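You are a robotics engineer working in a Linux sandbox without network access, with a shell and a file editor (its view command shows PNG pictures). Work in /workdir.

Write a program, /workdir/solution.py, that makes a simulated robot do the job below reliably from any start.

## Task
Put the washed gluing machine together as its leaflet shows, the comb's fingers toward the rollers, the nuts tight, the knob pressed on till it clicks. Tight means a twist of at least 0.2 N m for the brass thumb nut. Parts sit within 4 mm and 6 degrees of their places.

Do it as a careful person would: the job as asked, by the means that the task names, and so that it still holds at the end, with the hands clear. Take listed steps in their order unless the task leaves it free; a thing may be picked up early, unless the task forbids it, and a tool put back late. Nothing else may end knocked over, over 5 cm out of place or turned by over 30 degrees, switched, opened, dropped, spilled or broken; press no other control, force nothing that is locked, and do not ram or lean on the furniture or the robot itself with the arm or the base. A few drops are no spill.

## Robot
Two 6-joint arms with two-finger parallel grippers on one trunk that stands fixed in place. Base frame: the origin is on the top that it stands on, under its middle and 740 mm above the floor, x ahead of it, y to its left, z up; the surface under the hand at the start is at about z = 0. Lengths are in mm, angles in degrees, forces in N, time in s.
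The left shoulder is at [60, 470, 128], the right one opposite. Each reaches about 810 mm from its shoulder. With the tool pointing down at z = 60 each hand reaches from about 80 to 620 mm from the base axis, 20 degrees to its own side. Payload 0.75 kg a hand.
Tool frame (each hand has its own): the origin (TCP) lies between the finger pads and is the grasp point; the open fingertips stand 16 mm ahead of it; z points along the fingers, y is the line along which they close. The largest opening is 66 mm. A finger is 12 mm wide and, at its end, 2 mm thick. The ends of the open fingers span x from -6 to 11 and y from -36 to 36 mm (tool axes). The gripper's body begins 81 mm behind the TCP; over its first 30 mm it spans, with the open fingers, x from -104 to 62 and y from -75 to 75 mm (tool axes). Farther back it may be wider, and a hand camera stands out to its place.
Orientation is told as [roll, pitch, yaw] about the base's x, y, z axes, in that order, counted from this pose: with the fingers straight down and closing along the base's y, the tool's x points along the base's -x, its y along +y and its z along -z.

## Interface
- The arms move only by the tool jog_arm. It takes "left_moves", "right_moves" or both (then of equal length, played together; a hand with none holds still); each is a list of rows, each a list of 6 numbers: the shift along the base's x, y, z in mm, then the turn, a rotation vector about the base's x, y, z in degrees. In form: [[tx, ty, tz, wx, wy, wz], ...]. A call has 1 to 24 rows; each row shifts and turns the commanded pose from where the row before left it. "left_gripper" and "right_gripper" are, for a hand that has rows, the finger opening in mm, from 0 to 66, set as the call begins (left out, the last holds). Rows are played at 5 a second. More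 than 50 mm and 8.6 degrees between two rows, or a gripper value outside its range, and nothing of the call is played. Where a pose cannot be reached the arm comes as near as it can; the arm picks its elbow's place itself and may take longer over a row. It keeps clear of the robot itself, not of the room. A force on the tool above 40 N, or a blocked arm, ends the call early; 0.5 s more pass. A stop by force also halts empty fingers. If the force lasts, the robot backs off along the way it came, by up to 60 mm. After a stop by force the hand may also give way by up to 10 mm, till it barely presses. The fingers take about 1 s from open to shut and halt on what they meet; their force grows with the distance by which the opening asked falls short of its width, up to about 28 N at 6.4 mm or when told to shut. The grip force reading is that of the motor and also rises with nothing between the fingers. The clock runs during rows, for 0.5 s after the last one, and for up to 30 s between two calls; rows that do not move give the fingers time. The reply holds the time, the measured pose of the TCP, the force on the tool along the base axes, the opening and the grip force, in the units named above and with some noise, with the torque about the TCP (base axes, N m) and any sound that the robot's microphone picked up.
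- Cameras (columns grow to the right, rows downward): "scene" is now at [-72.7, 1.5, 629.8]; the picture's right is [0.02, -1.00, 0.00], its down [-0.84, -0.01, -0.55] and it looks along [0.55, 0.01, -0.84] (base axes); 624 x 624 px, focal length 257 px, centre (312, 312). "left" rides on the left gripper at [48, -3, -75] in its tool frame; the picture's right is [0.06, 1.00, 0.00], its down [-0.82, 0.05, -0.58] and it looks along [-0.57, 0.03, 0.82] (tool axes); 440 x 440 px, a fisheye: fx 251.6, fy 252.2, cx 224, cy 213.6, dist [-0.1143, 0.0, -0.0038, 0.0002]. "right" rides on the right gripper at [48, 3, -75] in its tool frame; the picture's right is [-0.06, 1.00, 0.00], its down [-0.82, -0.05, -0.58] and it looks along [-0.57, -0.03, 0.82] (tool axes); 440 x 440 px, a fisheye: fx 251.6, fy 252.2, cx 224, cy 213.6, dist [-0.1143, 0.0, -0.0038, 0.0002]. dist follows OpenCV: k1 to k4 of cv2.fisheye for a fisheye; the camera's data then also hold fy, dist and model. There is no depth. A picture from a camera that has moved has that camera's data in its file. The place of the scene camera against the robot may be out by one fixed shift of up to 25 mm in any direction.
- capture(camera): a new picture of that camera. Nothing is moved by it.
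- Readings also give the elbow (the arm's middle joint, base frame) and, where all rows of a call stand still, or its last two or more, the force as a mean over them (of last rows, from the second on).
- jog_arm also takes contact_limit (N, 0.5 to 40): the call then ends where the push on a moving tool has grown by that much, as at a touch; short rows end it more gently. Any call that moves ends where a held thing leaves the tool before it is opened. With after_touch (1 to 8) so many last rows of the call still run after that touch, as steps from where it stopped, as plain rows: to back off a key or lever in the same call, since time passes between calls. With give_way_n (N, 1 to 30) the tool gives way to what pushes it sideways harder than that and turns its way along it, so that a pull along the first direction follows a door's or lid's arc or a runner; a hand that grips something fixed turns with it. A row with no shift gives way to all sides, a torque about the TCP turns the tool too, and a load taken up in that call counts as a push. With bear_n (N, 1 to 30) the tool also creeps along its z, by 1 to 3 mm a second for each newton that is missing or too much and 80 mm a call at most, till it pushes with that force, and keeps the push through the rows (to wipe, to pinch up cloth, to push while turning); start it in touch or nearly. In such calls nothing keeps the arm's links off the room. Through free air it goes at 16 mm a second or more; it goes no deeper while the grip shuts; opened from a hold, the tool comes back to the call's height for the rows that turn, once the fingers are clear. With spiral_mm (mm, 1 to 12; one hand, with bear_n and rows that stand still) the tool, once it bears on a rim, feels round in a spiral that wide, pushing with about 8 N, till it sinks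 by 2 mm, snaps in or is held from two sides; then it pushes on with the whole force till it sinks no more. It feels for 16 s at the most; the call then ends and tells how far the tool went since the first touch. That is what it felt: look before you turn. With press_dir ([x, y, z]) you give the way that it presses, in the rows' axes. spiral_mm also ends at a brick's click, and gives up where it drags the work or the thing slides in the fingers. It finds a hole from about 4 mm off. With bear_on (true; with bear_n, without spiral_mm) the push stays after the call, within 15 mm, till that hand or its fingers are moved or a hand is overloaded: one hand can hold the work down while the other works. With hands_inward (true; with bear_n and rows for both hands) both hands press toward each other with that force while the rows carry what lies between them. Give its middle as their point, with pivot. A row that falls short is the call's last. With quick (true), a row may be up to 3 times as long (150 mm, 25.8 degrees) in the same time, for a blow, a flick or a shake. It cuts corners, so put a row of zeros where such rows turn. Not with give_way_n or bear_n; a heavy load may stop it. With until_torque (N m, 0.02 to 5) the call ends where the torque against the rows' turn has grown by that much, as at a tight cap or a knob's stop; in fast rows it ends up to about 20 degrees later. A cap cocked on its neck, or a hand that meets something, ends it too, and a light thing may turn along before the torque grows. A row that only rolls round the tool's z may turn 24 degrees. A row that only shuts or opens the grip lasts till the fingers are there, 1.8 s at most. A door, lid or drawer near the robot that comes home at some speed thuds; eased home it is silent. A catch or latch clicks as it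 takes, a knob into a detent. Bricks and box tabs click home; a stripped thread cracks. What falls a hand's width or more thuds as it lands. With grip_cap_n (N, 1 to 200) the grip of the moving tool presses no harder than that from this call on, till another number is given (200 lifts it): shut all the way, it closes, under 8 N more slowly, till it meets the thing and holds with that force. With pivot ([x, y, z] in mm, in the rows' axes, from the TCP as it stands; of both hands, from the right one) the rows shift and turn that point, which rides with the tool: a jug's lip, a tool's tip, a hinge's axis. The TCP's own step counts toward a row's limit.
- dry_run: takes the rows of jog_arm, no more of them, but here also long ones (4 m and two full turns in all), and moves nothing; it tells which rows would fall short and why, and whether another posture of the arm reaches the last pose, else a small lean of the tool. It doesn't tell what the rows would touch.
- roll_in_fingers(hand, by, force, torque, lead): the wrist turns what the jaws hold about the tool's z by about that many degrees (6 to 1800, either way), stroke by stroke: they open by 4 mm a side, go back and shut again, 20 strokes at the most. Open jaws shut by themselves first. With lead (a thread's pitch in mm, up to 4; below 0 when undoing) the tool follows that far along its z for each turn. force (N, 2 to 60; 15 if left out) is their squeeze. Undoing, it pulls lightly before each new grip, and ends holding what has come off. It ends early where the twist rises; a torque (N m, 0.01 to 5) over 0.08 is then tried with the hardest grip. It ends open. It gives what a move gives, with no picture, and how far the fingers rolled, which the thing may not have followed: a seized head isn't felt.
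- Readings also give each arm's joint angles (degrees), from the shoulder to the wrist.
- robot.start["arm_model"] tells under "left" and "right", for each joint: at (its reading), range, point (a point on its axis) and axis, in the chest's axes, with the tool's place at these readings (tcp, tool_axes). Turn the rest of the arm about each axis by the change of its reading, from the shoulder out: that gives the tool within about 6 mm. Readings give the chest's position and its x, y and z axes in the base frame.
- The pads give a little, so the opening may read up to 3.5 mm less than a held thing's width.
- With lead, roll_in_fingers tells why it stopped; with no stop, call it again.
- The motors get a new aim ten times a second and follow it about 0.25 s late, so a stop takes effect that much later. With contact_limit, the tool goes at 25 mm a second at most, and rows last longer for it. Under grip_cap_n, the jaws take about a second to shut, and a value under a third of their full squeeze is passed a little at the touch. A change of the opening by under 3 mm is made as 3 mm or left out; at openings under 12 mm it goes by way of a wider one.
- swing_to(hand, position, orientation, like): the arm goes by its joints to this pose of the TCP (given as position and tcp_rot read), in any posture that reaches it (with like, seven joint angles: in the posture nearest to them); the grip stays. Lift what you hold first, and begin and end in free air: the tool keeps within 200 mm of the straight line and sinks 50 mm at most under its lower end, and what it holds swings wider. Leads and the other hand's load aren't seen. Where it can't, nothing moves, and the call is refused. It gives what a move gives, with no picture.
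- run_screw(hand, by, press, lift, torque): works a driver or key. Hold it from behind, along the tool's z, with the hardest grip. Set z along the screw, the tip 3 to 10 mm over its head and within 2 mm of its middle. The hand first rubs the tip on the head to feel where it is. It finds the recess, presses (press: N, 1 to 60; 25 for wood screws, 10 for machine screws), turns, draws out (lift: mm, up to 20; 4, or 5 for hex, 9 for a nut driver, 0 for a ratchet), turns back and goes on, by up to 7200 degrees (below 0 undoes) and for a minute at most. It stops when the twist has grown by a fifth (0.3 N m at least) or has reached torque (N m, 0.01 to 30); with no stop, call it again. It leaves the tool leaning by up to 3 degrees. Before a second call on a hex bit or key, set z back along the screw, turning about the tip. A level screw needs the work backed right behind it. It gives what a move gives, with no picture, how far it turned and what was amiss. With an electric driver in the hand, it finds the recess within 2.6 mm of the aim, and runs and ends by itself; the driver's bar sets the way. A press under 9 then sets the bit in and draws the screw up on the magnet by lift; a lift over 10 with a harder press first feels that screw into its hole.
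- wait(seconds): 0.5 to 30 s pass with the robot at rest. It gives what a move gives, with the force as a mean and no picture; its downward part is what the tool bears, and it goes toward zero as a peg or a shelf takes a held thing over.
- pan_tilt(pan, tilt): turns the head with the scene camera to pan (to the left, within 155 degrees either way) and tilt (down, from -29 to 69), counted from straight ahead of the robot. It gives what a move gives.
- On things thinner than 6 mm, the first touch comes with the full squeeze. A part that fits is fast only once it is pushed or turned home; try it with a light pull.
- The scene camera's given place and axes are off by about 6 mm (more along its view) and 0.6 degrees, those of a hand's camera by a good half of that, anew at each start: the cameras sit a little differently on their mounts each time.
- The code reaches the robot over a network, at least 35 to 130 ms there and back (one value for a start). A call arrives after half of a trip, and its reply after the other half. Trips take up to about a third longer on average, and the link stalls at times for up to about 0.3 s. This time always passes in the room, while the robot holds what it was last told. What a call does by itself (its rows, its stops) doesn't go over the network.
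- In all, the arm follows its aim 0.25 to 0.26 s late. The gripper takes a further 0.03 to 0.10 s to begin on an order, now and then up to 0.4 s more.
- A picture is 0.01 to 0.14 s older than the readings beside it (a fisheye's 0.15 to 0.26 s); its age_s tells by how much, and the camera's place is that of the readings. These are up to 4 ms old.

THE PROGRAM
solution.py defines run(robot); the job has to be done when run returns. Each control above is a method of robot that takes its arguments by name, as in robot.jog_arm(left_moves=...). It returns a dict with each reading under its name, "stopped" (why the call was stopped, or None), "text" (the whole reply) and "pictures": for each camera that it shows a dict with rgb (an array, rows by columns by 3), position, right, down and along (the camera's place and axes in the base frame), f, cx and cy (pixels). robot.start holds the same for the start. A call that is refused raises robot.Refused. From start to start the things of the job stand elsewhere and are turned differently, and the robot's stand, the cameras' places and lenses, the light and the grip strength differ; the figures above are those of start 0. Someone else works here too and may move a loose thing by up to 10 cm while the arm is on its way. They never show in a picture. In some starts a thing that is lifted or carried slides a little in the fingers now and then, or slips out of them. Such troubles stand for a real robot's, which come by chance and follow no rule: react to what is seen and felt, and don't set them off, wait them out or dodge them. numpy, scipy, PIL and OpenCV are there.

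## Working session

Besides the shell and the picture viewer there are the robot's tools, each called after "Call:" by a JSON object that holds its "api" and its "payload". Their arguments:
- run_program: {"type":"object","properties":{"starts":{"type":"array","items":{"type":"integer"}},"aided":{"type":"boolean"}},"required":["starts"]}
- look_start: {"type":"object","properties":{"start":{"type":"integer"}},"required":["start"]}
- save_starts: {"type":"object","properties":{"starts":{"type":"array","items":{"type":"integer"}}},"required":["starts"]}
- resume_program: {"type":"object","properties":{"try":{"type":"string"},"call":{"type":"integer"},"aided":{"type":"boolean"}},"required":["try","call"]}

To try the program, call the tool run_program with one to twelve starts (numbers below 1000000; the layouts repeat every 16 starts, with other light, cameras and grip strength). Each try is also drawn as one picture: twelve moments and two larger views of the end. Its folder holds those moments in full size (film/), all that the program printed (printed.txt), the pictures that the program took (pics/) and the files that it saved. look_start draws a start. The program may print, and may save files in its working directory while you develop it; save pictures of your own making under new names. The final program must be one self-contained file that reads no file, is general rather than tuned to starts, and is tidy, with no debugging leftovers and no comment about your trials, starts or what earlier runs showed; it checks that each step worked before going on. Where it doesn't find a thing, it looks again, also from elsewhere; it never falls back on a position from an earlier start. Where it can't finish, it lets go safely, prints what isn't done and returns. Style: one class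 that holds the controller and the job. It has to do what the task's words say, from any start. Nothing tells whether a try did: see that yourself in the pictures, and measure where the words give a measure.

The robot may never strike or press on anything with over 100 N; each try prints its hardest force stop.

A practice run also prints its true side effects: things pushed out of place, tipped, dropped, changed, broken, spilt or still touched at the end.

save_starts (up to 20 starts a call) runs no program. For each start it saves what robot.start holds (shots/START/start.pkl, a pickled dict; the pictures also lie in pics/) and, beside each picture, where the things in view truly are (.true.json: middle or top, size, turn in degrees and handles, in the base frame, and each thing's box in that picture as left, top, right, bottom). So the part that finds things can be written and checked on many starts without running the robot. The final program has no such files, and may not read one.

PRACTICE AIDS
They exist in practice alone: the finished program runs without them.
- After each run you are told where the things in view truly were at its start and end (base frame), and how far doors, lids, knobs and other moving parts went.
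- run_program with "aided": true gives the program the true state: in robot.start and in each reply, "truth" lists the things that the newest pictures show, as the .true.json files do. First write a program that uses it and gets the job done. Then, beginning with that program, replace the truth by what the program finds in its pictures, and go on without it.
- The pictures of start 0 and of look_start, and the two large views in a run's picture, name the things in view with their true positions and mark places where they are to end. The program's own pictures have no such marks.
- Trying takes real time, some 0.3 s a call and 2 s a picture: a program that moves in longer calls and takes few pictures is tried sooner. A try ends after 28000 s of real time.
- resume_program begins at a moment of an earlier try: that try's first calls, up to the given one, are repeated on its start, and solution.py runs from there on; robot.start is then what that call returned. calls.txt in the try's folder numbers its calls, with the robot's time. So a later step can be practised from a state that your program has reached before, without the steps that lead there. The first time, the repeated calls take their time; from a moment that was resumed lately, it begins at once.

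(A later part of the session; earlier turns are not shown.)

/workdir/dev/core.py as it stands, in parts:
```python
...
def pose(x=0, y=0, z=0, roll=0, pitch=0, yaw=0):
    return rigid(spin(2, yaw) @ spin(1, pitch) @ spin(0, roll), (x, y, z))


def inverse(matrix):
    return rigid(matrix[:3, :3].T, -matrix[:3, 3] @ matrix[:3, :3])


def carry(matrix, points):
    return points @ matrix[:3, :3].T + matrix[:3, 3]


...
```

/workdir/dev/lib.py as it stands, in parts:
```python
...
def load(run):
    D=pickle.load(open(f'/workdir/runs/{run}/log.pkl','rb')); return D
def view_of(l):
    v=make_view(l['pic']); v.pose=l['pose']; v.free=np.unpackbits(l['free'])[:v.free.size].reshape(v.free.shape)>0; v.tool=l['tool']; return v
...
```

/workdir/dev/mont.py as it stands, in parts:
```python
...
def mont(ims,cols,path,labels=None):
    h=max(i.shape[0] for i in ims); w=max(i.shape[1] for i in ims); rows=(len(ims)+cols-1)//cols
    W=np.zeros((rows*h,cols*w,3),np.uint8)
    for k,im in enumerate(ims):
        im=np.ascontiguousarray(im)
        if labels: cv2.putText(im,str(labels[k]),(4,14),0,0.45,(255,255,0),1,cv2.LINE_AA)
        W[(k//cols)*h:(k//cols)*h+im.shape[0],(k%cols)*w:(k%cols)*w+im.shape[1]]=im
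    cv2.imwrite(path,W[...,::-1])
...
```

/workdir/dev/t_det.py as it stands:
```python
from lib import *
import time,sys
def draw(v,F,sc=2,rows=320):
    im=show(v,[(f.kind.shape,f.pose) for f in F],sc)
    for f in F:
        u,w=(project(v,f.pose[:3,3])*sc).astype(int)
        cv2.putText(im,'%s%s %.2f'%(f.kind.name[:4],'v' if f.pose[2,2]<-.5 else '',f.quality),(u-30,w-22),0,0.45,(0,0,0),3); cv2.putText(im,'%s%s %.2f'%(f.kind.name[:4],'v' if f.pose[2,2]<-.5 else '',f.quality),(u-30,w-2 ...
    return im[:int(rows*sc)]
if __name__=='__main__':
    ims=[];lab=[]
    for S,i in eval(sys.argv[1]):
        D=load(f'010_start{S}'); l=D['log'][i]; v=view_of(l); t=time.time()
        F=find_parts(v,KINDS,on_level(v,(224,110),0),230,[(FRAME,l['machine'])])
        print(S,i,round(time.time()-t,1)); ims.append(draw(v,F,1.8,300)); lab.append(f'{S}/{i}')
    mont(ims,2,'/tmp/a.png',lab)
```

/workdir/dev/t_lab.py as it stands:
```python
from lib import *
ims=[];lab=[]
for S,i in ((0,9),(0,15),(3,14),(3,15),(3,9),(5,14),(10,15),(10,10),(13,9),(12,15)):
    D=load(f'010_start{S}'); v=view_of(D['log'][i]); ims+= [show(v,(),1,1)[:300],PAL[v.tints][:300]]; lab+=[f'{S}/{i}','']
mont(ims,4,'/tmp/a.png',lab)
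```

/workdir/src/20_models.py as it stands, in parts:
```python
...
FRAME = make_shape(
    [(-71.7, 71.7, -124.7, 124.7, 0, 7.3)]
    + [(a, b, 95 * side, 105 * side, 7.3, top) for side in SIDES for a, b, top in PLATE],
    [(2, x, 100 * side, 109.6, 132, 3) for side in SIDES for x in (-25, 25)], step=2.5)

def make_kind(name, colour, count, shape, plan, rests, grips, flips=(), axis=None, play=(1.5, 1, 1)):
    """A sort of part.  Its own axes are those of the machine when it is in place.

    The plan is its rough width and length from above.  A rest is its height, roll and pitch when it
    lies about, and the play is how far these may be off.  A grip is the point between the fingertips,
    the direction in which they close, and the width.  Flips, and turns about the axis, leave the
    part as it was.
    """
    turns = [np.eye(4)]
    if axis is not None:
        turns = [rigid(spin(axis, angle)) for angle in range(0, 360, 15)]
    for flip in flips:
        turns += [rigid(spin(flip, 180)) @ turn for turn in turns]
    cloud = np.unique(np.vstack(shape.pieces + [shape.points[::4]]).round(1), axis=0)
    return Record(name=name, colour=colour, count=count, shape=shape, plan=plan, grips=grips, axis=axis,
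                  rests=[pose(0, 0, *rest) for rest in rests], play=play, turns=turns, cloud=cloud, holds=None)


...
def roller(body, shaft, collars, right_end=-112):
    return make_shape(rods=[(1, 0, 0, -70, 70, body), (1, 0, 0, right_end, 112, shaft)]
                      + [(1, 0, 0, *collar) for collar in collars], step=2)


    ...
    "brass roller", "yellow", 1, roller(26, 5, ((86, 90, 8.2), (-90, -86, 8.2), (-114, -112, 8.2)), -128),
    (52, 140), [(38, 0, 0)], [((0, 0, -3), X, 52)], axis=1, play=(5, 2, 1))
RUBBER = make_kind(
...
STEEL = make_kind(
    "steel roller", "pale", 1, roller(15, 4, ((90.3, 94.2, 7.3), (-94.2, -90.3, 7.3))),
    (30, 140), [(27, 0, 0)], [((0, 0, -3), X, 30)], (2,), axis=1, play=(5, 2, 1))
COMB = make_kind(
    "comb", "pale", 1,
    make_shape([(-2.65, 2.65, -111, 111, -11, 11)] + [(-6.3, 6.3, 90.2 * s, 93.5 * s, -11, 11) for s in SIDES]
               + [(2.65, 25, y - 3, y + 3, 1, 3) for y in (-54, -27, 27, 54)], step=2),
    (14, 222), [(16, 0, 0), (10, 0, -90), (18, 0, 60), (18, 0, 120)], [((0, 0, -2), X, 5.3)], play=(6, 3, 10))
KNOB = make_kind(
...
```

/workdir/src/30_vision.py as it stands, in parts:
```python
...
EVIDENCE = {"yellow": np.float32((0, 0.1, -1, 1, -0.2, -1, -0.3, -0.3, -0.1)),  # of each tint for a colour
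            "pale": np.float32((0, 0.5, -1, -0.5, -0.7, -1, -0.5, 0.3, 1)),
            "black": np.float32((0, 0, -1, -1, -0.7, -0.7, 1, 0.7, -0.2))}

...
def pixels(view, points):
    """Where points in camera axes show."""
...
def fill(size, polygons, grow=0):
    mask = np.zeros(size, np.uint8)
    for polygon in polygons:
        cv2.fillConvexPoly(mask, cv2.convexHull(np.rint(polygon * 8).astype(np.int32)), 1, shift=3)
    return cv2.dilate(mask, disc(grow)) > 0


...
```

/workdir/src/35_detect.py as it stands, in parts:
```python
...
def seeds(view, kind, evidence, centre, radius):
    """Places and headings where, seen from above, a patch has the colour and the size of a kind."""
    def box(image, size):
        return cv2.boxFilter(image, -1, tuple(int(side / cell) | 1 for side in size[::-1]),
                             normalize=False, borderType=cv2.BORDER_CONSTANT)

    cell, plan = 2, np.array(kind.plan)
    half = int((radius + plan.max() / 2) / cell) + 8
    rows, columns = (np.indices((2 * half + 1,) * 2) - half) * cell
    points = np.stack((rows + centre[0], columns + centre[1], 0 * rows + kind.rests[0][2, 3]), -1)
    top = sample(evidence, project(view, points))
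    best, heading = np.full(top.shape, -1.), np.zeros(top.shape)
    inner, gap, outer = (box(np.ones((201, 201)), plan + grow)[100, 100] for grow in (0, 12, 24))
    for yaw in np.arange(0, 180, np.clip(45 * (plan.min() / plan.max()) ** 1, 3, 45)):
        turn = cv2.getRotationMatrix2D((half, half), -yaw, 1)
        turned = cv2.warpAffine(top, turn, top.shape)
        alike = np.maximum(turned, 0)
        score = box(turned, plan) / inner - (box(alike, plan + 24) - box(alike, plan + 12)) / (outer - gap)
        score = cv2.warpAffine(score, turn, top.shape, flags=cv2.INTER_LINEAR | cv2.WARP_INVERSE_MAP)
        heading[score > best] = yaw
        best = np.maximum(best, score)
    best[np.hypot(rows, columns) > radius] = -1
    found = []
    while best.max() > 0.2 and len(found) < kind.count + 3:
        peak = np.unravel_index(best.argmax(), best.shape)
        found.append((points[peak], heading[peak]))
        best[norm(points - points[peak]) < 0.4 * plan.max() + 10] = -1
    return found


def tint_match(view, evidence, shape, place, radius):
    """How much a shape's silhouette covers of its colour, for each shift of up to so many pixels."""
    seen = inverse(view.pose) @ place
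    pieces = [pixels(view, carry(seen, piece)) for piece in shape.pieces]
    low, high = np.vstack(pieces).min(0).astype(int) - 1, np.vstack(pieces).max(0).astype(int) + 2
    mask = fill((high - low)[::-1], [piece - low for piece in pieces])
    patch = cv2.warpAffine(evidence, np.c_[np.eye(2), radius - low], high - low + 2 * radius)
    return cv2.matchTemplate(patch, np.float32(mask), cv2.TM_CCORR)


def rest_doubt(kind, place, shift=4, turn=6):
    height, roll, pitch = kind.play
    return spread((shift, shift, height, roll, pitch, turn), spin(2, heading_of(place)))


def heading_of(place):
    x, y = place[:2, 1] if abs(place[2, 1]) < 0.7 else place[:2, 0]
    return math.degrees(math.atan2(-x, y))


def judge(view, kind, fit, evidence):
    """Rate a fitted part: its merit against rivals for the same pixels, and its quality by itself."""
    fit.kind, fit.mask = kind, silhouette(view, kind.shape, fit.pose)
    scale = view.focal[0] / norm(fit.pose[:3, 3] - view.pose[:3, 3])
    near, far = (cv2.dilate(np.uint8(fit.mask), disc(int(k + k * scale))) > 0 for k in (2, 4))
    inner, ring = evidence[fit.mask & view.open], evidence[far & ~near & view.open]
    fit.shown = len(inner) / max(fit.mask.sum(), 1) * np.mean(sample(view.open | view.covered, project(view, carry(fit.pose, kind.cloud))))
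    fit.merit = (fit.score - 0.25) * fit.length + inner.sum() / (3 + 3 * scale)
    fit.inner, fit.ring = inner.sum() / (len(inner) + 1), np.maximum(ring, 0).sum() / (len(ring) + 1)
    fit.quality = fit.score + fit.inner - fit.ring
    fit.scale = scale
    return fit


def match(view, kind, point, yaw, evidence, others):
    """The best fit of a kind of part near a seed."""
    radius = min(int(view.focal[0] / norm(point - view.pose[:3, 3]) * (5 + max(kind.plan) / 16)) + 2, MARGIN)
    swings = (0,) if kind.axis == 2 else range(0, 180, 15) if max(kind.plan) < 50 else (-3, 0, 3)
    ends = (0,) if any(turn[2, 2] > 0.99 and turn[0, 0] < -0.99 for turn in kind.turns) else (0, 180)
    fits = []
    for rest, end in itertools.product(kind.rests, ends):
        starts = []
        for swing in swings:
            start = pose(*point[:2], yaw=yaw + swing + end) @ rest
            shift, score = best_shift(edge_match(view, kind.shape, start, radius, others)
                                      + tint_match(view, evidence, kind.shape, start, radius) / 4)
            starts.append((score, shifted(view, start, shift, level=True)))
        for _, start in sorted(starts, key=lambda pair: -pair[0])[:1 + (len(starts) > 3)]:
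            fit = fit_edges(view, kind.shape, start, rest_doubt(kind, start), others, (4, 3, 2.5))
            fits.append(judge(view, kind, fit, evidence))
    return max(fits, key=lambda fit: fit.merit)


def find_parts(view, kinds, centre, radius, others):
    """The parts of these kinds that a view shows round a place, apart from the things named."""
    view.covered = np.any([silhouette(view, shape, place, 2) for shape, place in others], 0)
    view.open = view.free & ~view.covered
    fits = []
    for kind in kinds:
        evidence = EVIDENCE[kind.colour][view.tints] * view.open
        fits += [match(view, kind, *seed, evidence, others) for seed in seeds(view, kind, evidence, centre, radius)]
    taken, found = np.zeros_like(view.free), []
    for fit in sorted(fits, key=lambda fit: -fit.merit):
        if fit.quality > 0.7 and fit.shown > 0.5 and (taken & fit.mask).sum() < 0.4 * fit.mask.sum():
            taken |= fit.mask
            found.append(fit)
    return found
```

View /tmp/a.png

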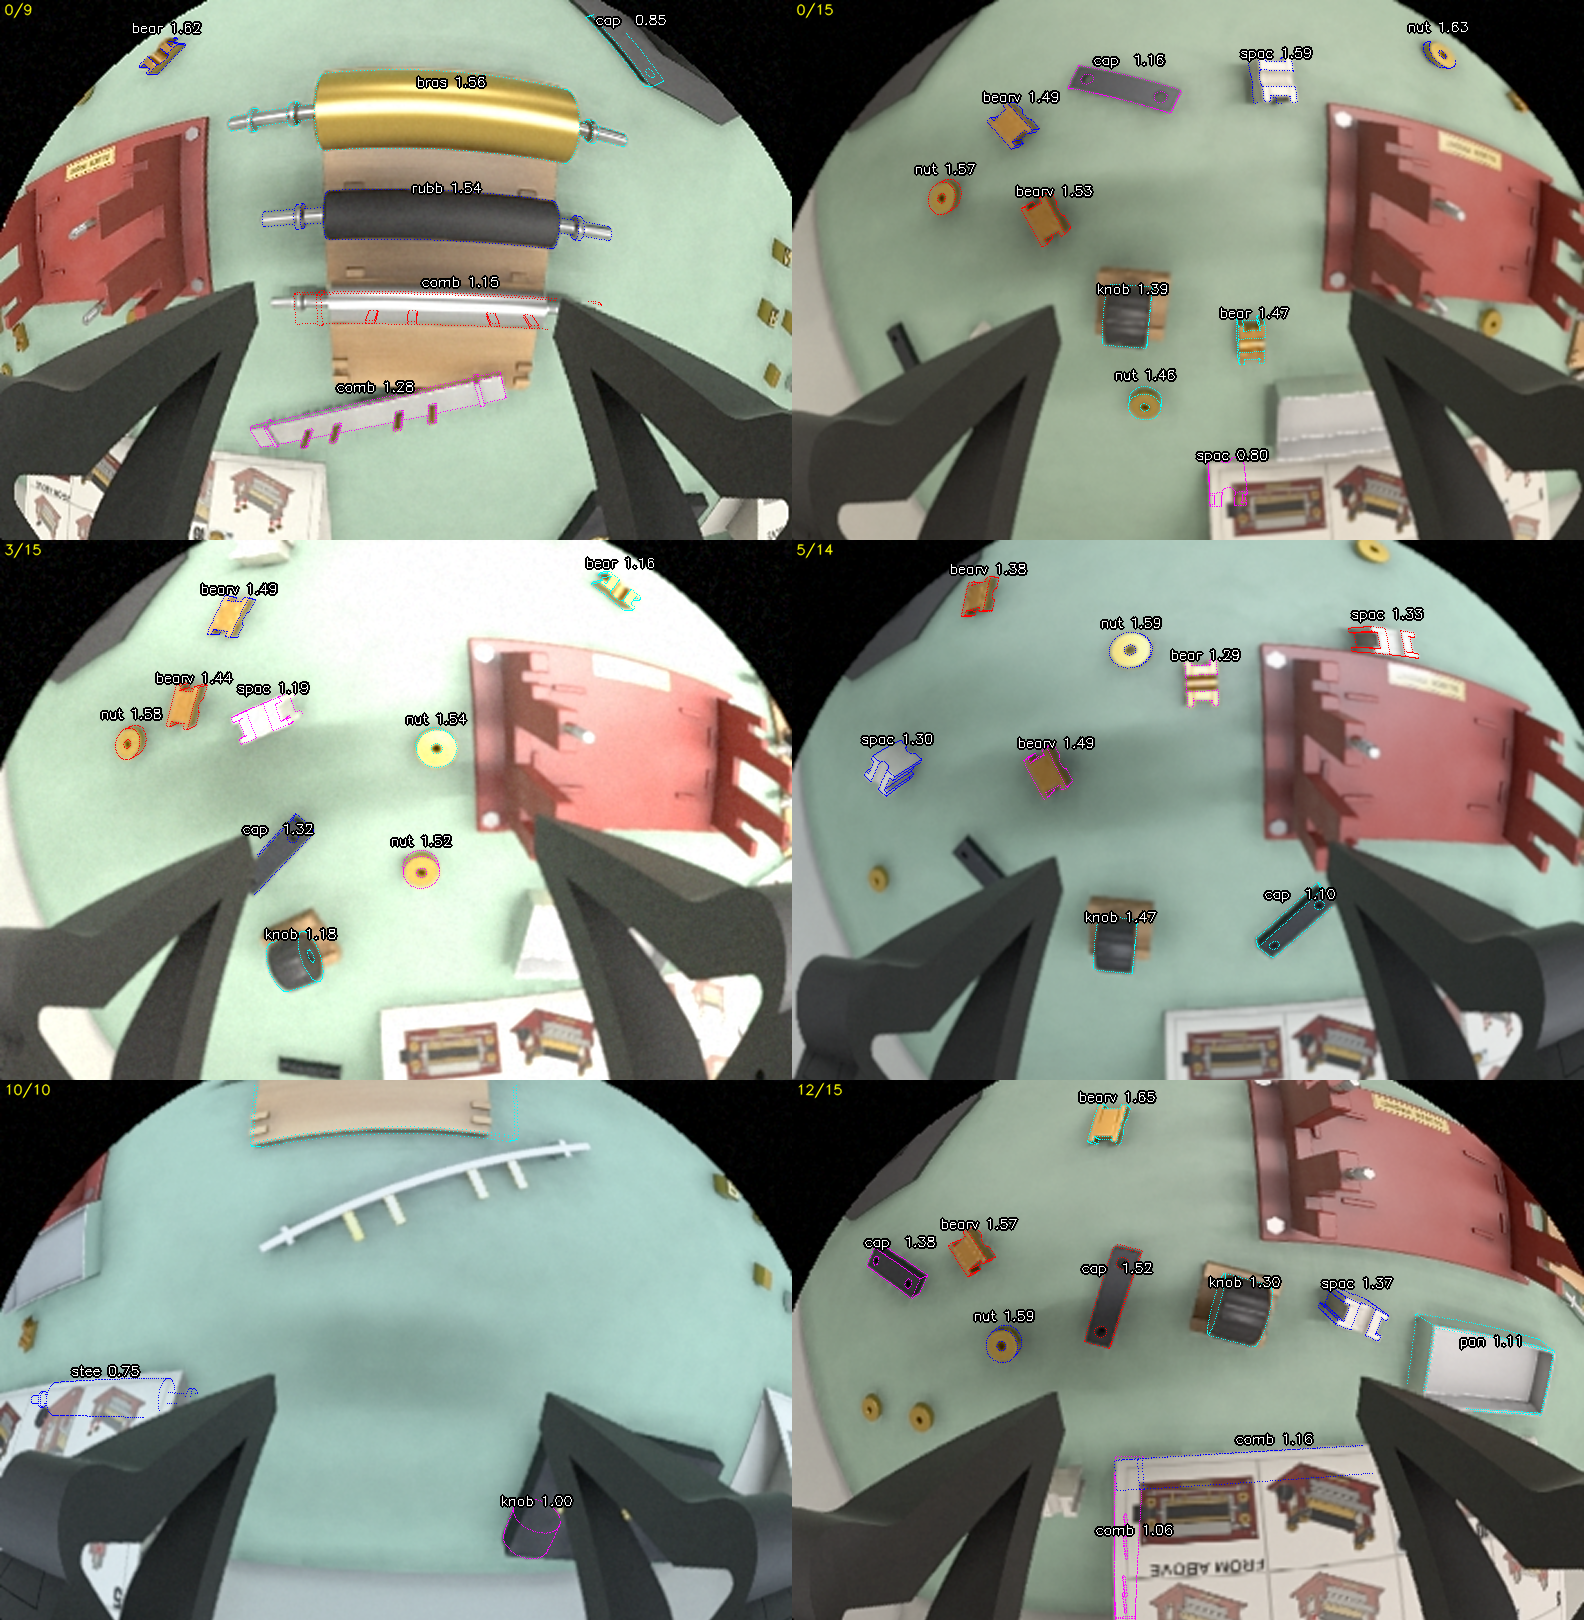

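```bash
cd /workdir && python - <<'EOF'
p='src/35_detect.py'; s=open(p).read()
s=s.replace('''    inner, gap, outer = (box(np.ones((201, 201)), plan + grow)[100, 100] for grow in (0, 12, 24))
    for yaw in np.arange(0, 180, np.clip(45 * (plan.min() / plan.max()) ** 1, 3, 45)):''','''    near, far = np.maximum(plan, 24) + 12, np.maximum(plan, 24) + 24
    inner, gap, outer = (box(np.ones((201, 201)), size)[100, 100] for size in (plan, near, far))
    for yaw in np.arange(0, 180, max(45 * plan.min() / plan.max(), 2)):''')
s=s.replace("(box(alike, plan + 24) - box(alike, plan + 12))","(box(alike, far) - box(alike, near))")
open(p,'w').write(s)
p='src/20_models.py'; s=open(p).read()
s=s.replace("(14, 222)","(5, 222)")
open(p,'w').write(s)
EOF
cd dev && cat > t_det2.py <<'EOF'
from t_det import *
ims=[];lab=[]
for S in (0,3,5,6,7,9,10,12,13,14):
    D=load(f'010_start{S}')
    for i in (9,11):
        l=D['log'][i]; v=view_of(l); c=l['machine'][:3,3]+(110,280,0); O=[(FRAME,l['machine'])]
        F=find_parts(v,(STEEL,COMB),c,130,O)
        for k in (STEEL,COMB):
            G=find_parts(v,(k,),c,130,O)
            print(S,i,k.name[:5],' | '.join('%.0f %.0f m%.0f e%.2f i%.2f r%.2f sh%.1f'%(*f.pose[:2,3],f.merit,f.score,f.inner,f.ring,f.shown) for f in G[:2]))
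        if i==11: ims.append(draw(v,F,1.4,250)); lab.append(f'{S}/{i}')
mont(ims,3,'/tmp/a.png',lab)
EOF
python t_det2.py
```

```text
0 9 steel 368 286 m381 e0.51 i0.56 r0.01 sh0.7
0 9 comb 377 304 m412 e0.50 i0.73 r0.03 sh0.7 | 475 240 m412 e0.66 i0.64 r0.02 sh1.0
0 11 steel 366 287 m672 e0.85 i0.61 r0.16 sh1.0 | 458 255 m404 e0.42 i0.34 r0.05 sh1.0
0 11 comb 475 244 m916 e0.80 i0.90 r0.02 sh0.8 | 364 283 m567 e0.52 i0.61 r0.19 sh1.0
3 9 steel 289 257 m412 e0.57 i0.49 r0.14 sh1.0 | 394 219 m228 e0.44 i0.37 r0.09 sh0.6
3 9 comb 407 226 m451 e0.67 i0.69 r0.05 sh0.8 | 295 258 m371 e0.41 i0.53 r0.05 sh1.0
3 11 steel 
3 11 comb 403 227 m692 e0.75 i0.58 r0.20 sh1.0
5 9 steel 318 280 m449 e0.43 i0.59 r0.08 sh1.0
5 9 comb 326 286 m463 e0.51 i0.62 r0.04 sh1.0 | 465 298 m203 e0.66 i0.36 r0.02 sh1.0
5 11 steel 
5 11 comb 
6 9 steel 317 257 m475 e0.45 i0.63 r0.02 sh1.0
6 9 comb 321 256 m474 e0.48 i0.61 r0.02 sh1.0
6 11 steel 
6 11 comb 404 335 m618 e0.68 i0.57 r0.26 sh1.0
7 9 steel 312 230 m474 e0.45 i0.63 r0.02 sh1.0
7 9 comb 317 229 m497 e0.54 i0.63 r0.02 sh1.0
7 11 steel 
7 11 comb 369 213 m621 e0.89 i0.81 r0.03 sh0.9
9 9 steel 366 297 m398 e0.42 i0.56 r0.01 sh1.0
9 9 comb 374 299 m382 e0.42 i0.57 r0.02 sh1.0
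9 11 steel 364 299 m574 e0.55 i0.69 r0.04 sh0.8
9 11 comb 356 317 m470 e0.40 i0.70 r0.08 sh0.8
10 9 steel 284 194 m493 e0.60 i0.65 r0.48 sh1.0
10 9 comb 
10 11 steel 
10 11 comb 399 238 m295 e0.84 i0.23 r0.00 sh1.0
12 9 steel 176 203 m235 e0.52 i0.34 r0.03 sh1.0
12 9 comb 294 232 m387 e0.90 i0.47 r0.02 sh1.0 | 170 205 m218 e0.54 i0.49 r0.16 sh1.0
12 11 steel 
12 11 comb 292 233 m544 e0.89 i0.68 r0.01 sh1.0
13 9 steel 378 311 m317 e0.39 i0.58 r0.02 sh0.5
13 9 comb 
13 11 steel 377 311 m770 e0.65 i0.75 r0.08 sh1.0
13 11 comb 477 390 m724 e0.51 i0.91 r0.03 sh1.0 | 376 314 m631 e0.48 i0.67 r0.03 sh1.0
14 9 steel 270 263 m557 e0.65 i0.67 r0.21 sh1.0
14 9 comb 272 264 m419 e0.41 i0.56 r0.09 sh1.0 | 407 293 m261 e0.70 i0.46 r0.00 sh1.0
14 11 steel 
14 11 comb 262 280 m570 e0.36 i0.74 r0.31 sh1.0 | 406 293 m236 e0.71 i0.11 r0.07 sh1.0
```

View /tmp/a.png

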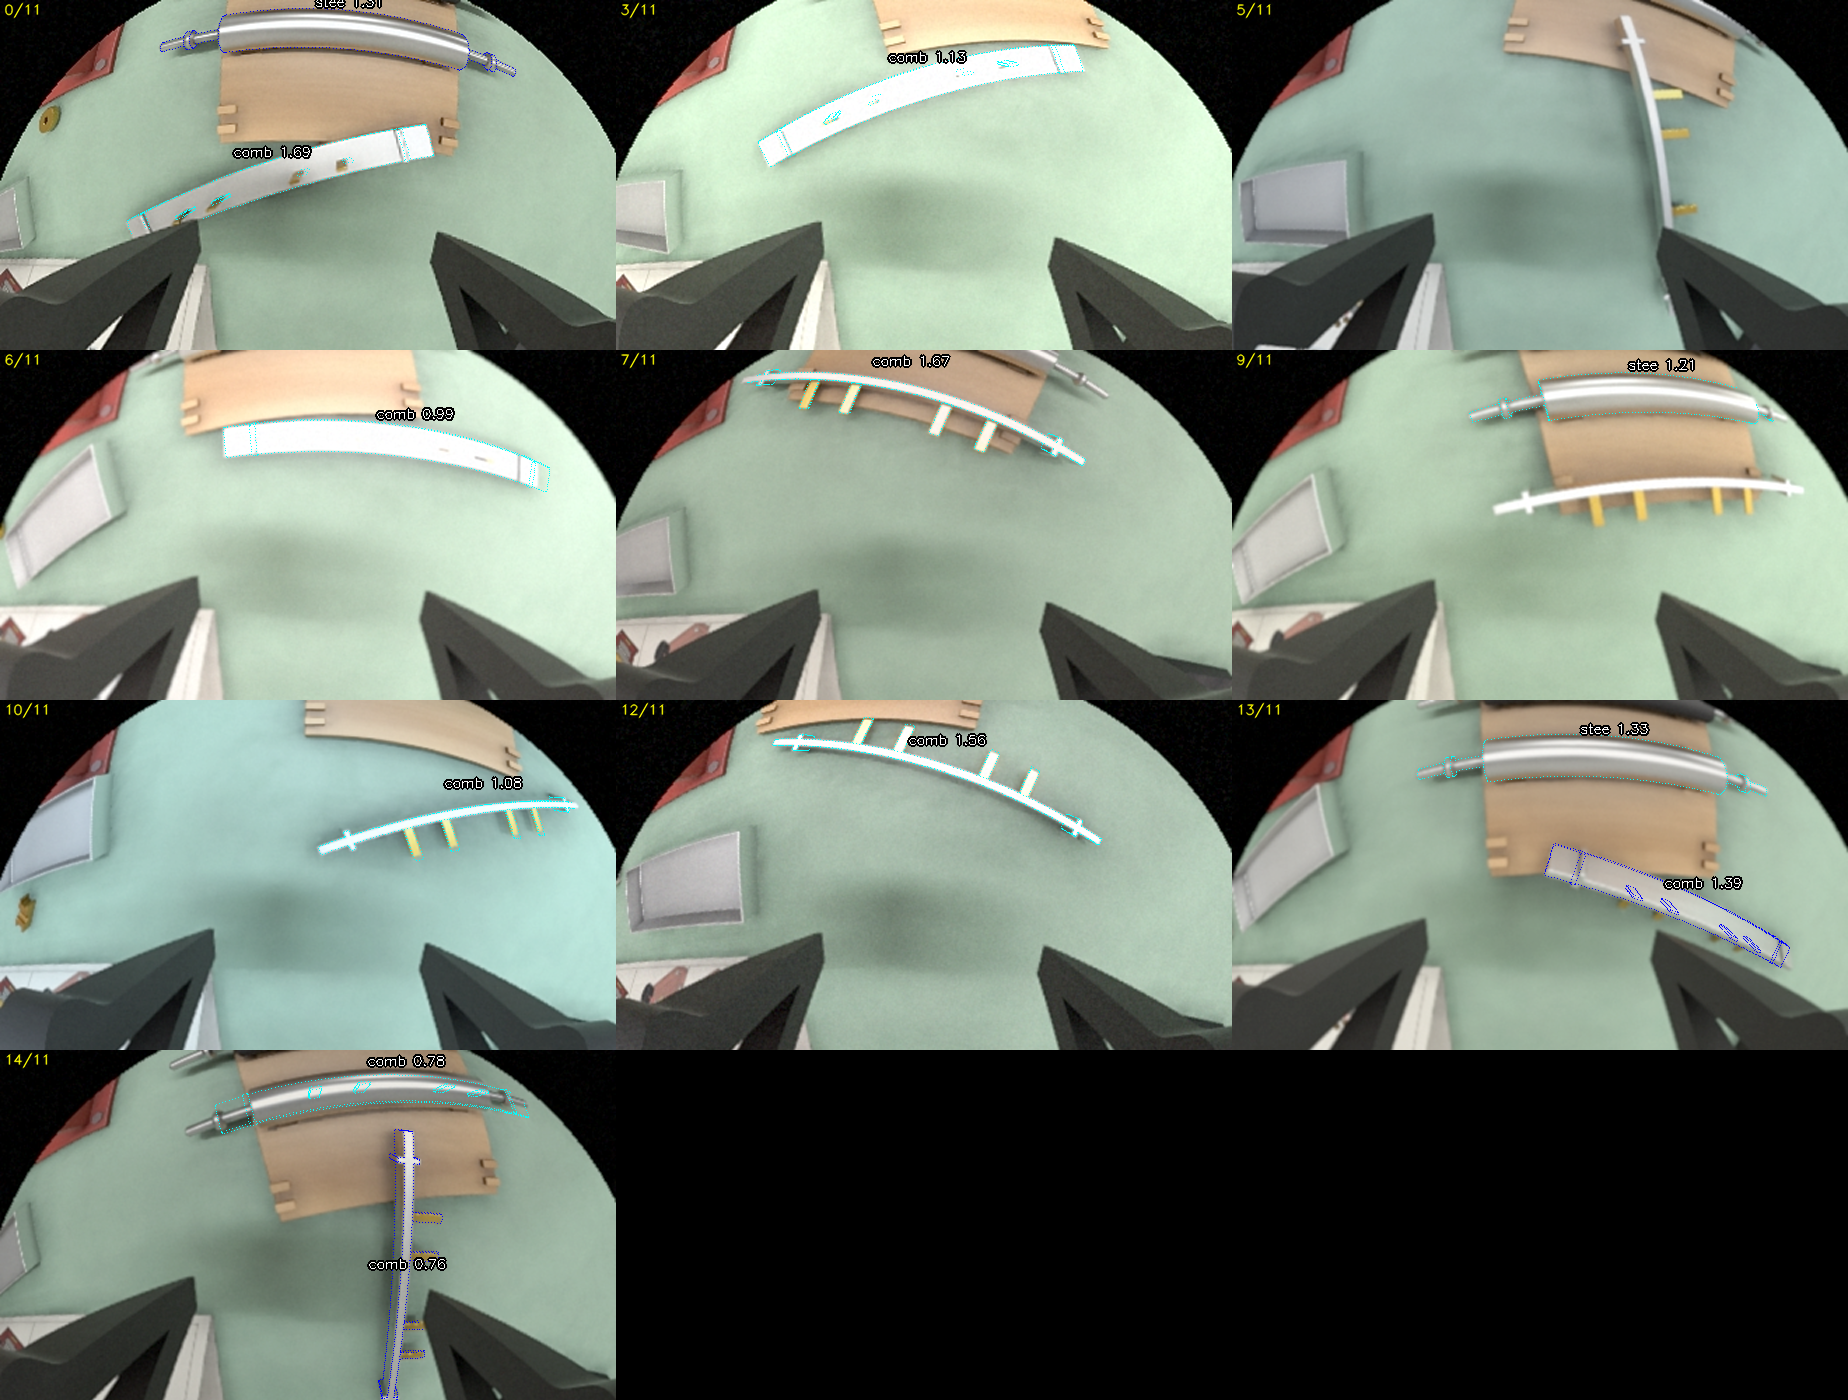

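```bash
cd /workdir && python - <<'EOF'
p='src/20_models.py'; s=open(p).read()
s=s.replace("def make_kind(name, colour, count, shape, plan, rests, grips, flips=(), axis=None, play=(1.5, 1, 1)):",
"def make_kind(name, colour, count, shape, plan, rests, grips, flips=(), axis=None, play=(1.5, 1, 1), trim=None):")
s=s.replace('''    return Record(name=name, colour=colour, count=count,''','''    coats = [(colour, shape.pieces)]
    if trim:
        thin = [np.sort(np.ptp(piece, axis=0))[1] < 17 and np.abs(piece[:, 1]).max() < trim[1] for piece in shape.pieces]
        coats = [(tint, [piece for piece, flag in zip(shape.pieces, thin) if flag == wanted])
                 for tint, wanted in ((colour, False), (trim[0], True))]
    return Record(name=name, coats=coats, count=count,''')
s=s.replace("axis=1, play=(5, 2, 1))",'axis=1, play=(5, 2, 1), trim=("shaft", 200))')
s=s.replace('"comb", "pale"','"comb", "mirror"').replace('"steel roller", "pale"','"steel roller", "mirror"')
s=s.replace("[(16, 0, 0), (10, 0, -90), (18, 0, 60), (18, 0, 120)], [((0, 0, -2), X, 5.3)], play=(6, 3, 10))",
 '[(13, 0, 0), (24, 0, 0), (10, 0, -90), (18, 0, 50), (18, 0, 130)], [((0, 0, -2), X, 5.3)], play=(6, 3, 10), trim=("blade", 80))')
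s=s.replace('''[(1, 0, 0, -70, 70, body), (1, 0, 0, right_end, 112, shaft)]''','''[(1, 0, 0, -70, 70, body), (1, 0, 0, right_end, -70, shaft), (1, 0, 0, 70, 112, shaft)]''')
open(p,'w').write(s)
p='src/30_vision.py'; s=open(p).read()
s=s.replace('''            "black": np.float32''','''            "mirror": np.float32((0, 0.9, -0.6, -0.5, -0.5, -1, -0.2, 0.3, 1)),
            "shaft": np.float32((0, 1, -1.5, -0.5, -1, -1, 1, 2, 2)),
            "blade": np.float32((0, 0.5, -2, 5, 0.5, -1, 0, 0, 0)),
            "black": np.float32''')
open(p,'w').write(s)
p='src/35_detect.py'; s=open(p).read()
a=s.index('def tint_match'); b=s.index('def rest_doubt')
s=s[:a]+'''def tint_match(view, kind, place, radius):
    """How much a part's silhouette covers of its colours, for each shift of up to so many pixels."""
    seen, total = inverse(view.pose) @ place, 0
    for colour, pieces in kind.coats:
        pieces = [pixels(view, carry(seen, piece)) for piece in pieces]
        low, high = np.vstack(pieces).min(0).astype(int) - 1, np.vstack(pieces).max(0).astype(int) + 2
        mask = fill((high - low)[::-1], [piece - low for piece in pieces])
        tints = cv2.warpAffine(view.rest, np.c_[np.eye(2), radius - low], high - low + 2 * radius,
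                               flags=cv2.INTER_NEAREST)
        total += cv2.matchTemplate(EVIDENCE[colour][tints], np.float32(mask), cv2.TM_CCORR)
    return total


'''+s[b:]
s=s.replace("tint_match(view, evidence, kind.shape, start, radius)","tint_match(view, kind, start, radius)")
s=s.replace('''    fit.merit = (fit.score - 0.25) * fit.length + inner.sum() / (3 + 3 * scale)
    fit.inner, fit.ring = inner.sum() / (len(inner) + 1),''','''    total = tint_match(view, kind, fit.pose, 0).item()
    fit.merit = (fit.score - 0.3) * fit.length + total / (4 + 4 * scale)
    fit.inner, fit.ring = total / (len(inner) + 1),''')
s=s.replace("        evidence = EVIDENCE[kind.colour][view.tints] * view.open\n","        evidence = EVIDENCE[kind.coats[0][0]][view.rest]\n")
s=s.replace("    fits = []\n    for kind in kinds:","    view.rest = np.uint8(view.tints * view.open)\n    fits = []\n    for kind in kinds:")
s=s.replace("others, (4, 3, 2.5))","others, (6, 4, 3, 2.5) if max(kind.plan) > 100 else (4, 3, 2.5))")
open(p,'w').write(s)
EOF
cd dev && python - <<'EOF'
s=open('t_det2.py').read()
s=s.replace("for i in (9,11):","for i in (9,10,11,12):").replace("c,130,O","c,170,O").replace("print(S,i,k.name[:5],' | '","out+=' '+k.name[:1].upper()+':'+(' | '").replace("for f in G[:2]))","for f in G[:2]))").replace("        for k in (STEEL,COMB):","        out=''\n        for k in (STEEL,COMB):").replace("        if i==11:","        print(S,i,out)\n        if i==11:")
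s=s.replace("'%.0f %.0f m%.0f e%.2f i%.2f r%.2f sh%.1f'%(*f.pose[:2,3],f.merit,f.score,f.inner,f.ring,f.shown) for f in G[:2]))","'%.0f %.0f m%.0f e%.2f q%.2f%s'%(*f.pose[:2,3],f.merit,f.score,f.quality,'' if k is STEEL else ' z%.0f h%.0f p%.0f'%(f.pose[2,3],heading_of(f.pose),np.degrees(np.arctan2(-f.pose[2,0],f.pose[2,2])))) for f in G[:2]))")
open('t_det2.py','w').write(s)
EOF
python t_det2.py
```

```text
0 9  S:368 286 m371 e0.51 q1.24 | 458 255 m204 e0.32 q0.76 C:475 240 m420 e0.66 q1.57 z10 h-159 p-88 | 375 284 m347 e0.60 q1.28 z18 h-177 p122
0 10  S:366 287 m455 e0.79 q1.57 | 462 252 m382 e0.46 q0.97 C:475 241 m624 e0.81 q1.75 z9 h-158 p-88 | 366 288 m350 e0.65 q1.20 z12 h2 p140
0 11  S:366 287 m638 e0.85 q1.48 | 460 253 m472 e0.43 q0.93 C:475 241 m785 e0.79 q1.77 z10 h-158 p-87 | 366 287 m493 e0.62 q1.15 z14 h-177 p38
0 12  S:471 237 m467 e0.37 q0.86 C:473 240 m842 e0.84 q1.82 z9 h-158 p-91 | 364 286 m397 e0.58 q1.34 z24 h2 p121
3 9  S:284 273 m308 e0.40 q0.77 | 386 239 m254 e0.41 q0.84 C:407 226 m456 e0.67 q1.58 z3 h-157 p-86 | 295 261 m326 e0.51 q1.04 z15 h-164 p41
3 10  S:405 213 m399 e0.47 q0.89 C:405 224 m579 e0.89 q1.64 z7 h-157 p94
3 11  S:392 248 m534 e0.26 q0.76 C:404 225 m788 e0.83 q1.56 z7 h-157 p-91 | 592 159 m223 e0.36 q0.75 z12 h-88 p-100
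3 12  S:404 238 m439 e0.31 q0.78 C:404 223 m718 e0.71 q1.59 z1 h-157 p-96
5 9  S:318 280 m412 e0.43 q1.08 C:466 298 m394 e0.66 q2.34 z16 h108 p5 | 326 286 m384 e0.50 q1.15 z5 h-6 p-97
5 10  S: C:461 301 m510 e0.80 q2.36 z17 h108 p-12
5 11  S: C:358 269 m288 e0.70 q1.64 z24 h107 p-15
5 12  S: C:463 299 m601 e0.85 q1.98 z19 h108 p-5 | 306 262 m324 e0.56 q1.36 z18 h-7 p129
6 9  S:317 257 m452 e0.45 q1.24 C:321 260 m394 e0.47 q1.14 z22 h8 p-99
6 10  S:405 306 m395 e0.23 q0.85 | 316 259 m361 e0.65 q1.47 C:405 331 m481 e0.79 q1.46 z12 h5 p98 | 313 250 m293 e0.58 q1.29 z12 h-169 p65
6 11  S:404 313 m572 e0.19 q0.82 | 589 206 m289 e0.29 q0.76 C:404 326 m729 e0.82 q1.45 z10 h-175 p93
6 12  S:412 323 m447 e0.23 q0.85 C:404 330 m620 e0.78 q1.68 z-0 h-175 p-96 | 310 338 m172 e0.55 q0.71 z26 h-168 p50
7 9  S:312 230 m432 e0.45 q1.21 C:317 229 m413 e0.54 q1.22 z15 h-16 p-99 | 366 165 m187 e0.57 q1.15 z16 h-15 p151
7 10  S: C:368 213 m457 e0.91 q1.89 z23 h-17 p7
7 11  S:582 158 m253 e0.31 q0.76 C:369 213 m600 e0.89 q1.95 z24 h-17 p8
7 12  S:311 230 m410 e0.75 q1.41 C:296 216 m377 e0.63 q1.39 z14 h164 p55 | 393 289 m223 e0.57 q0.91 z18 h-17 p-0
9 9  S:366 297 m383 e0.42 q1.15 C:247 245 m483 e0.41 q2.18 z35 h15 p-1 | 374 300 m334 e0.42 q1.08 z17 h-167 p125
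9 10  S:367 299 m331 e0.56 q1.16 C:362 297 m337 e0.49 q1.18 z11 h-165 p-94 | 403 390 m194 e0.49 q1.23 z25 h15 p-5
9 11  S:366 299 m481 e0.49 q1.23 | 585 157 m241 e0.31 q0.78 C:363 298 m453 e0.46 q1.19 z15 h-164 p-84 | 405 391 m268 e0.52 q1.40 z22 h15 p-8
9 12  S:366 298 m473 e0.66 q1.45 C:364 296 m398 e0.52 q1.26 z25 h-166 p61 | 445 235 m321 e0.52 q1.18 z19 h15 p6
10 9  S:284 194 m416 e0.60 q0.85 C:396 236 m238 e0.70 q1.17 z12 h26 p0
10 10  S:545 2 m220 e0.34 q0.94 C:397 237 m373 e0.87 q1.59 z11 h26 p1
10 11  S: C:399 238 m619 e0.84 q2.59 z9 h26 p-9
10 12  S: C:357 232 m173 e0.30 q0.96 z17 h-178 p-2
12 9  S:173 187 m340 e0.79 q1.41 C:294 232 m676 e0.90 q2.88 z13 h164 p10 | 175 178 m246 e0.67 q1.08 z13 h175 p66
12 10  S: C:
12 11  S: C:292 233 m472 e0.89 q1.61 z11 h163 p-4
12 12  S:175 187 m248 e0.81 q1.37 C:294 233 m478 e0.82 q1.81 z11 h163 p0 | 171 175 m203 e0.56 q1.16 z23 h174 p-4
13 9  S:455 351 m166 e0.42 q0.86 C:249 278 m436 e0.36 q1.92 z22 h7 p5 | 388 313 m293 e0.44 q1.20 z11 h-174 p-79
13 10  S:375 313 m445 e0.50 q1.48 C:376 312 m318 e0.43 q1.10 z21 h-174 p-91
13 11  S:377 311 m691 e0.65 q1.48 | 467 396 m349 e0.22 q0.72 C:475 389 m591 e0.64 q1.55 z9 h-12 p46 | 378 312 m494 e0.51 q1.15 z16 h6 p137
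13 12  S:377 310 m599 e0.62 q1.48 C:474 388 m528 e0.70 q1.85 z19 h-13 p42 | 374 310 m453 e0.43 q1.20 z22 h-174 p59
14 9  S:270 263 m502 e0.65 q1.25 | 486 155 m248 e0.37 q0.91 C:406 292 m468 e0.70 q2.43 z18 h96 p-1 | 272 264 m349 e0.41 q0.96 z17 h14 p-91
14 10  S: C:406 295 m551 e0.80 q2.61 z14 h96 p-8
14 11  S:488 154 m307 e0.31 q0.83 C:406 293 m557 e0.71 q1.68 z18 h96 p1 | 266 261 m456 e0.41 q0.92 z6 h-163 p-94
14 12  S:269 263 m540 e0.77 q1.48 C:407 293 m800 e0.86 q2.54 z18 h96 p-0 | 266 263 m450 e0.54 q1.31 z23 h-163 p59
```

```bash
cd /workdir/dev && sed -i 's/for S,i in (.*):$/for S,i in ((9,9),(9,11),(9,10),(13,10),(12,10),(10,12),(5,11),(7,12)):/' t_lab.py && python t_lab.py
```

```text
(no output)
```

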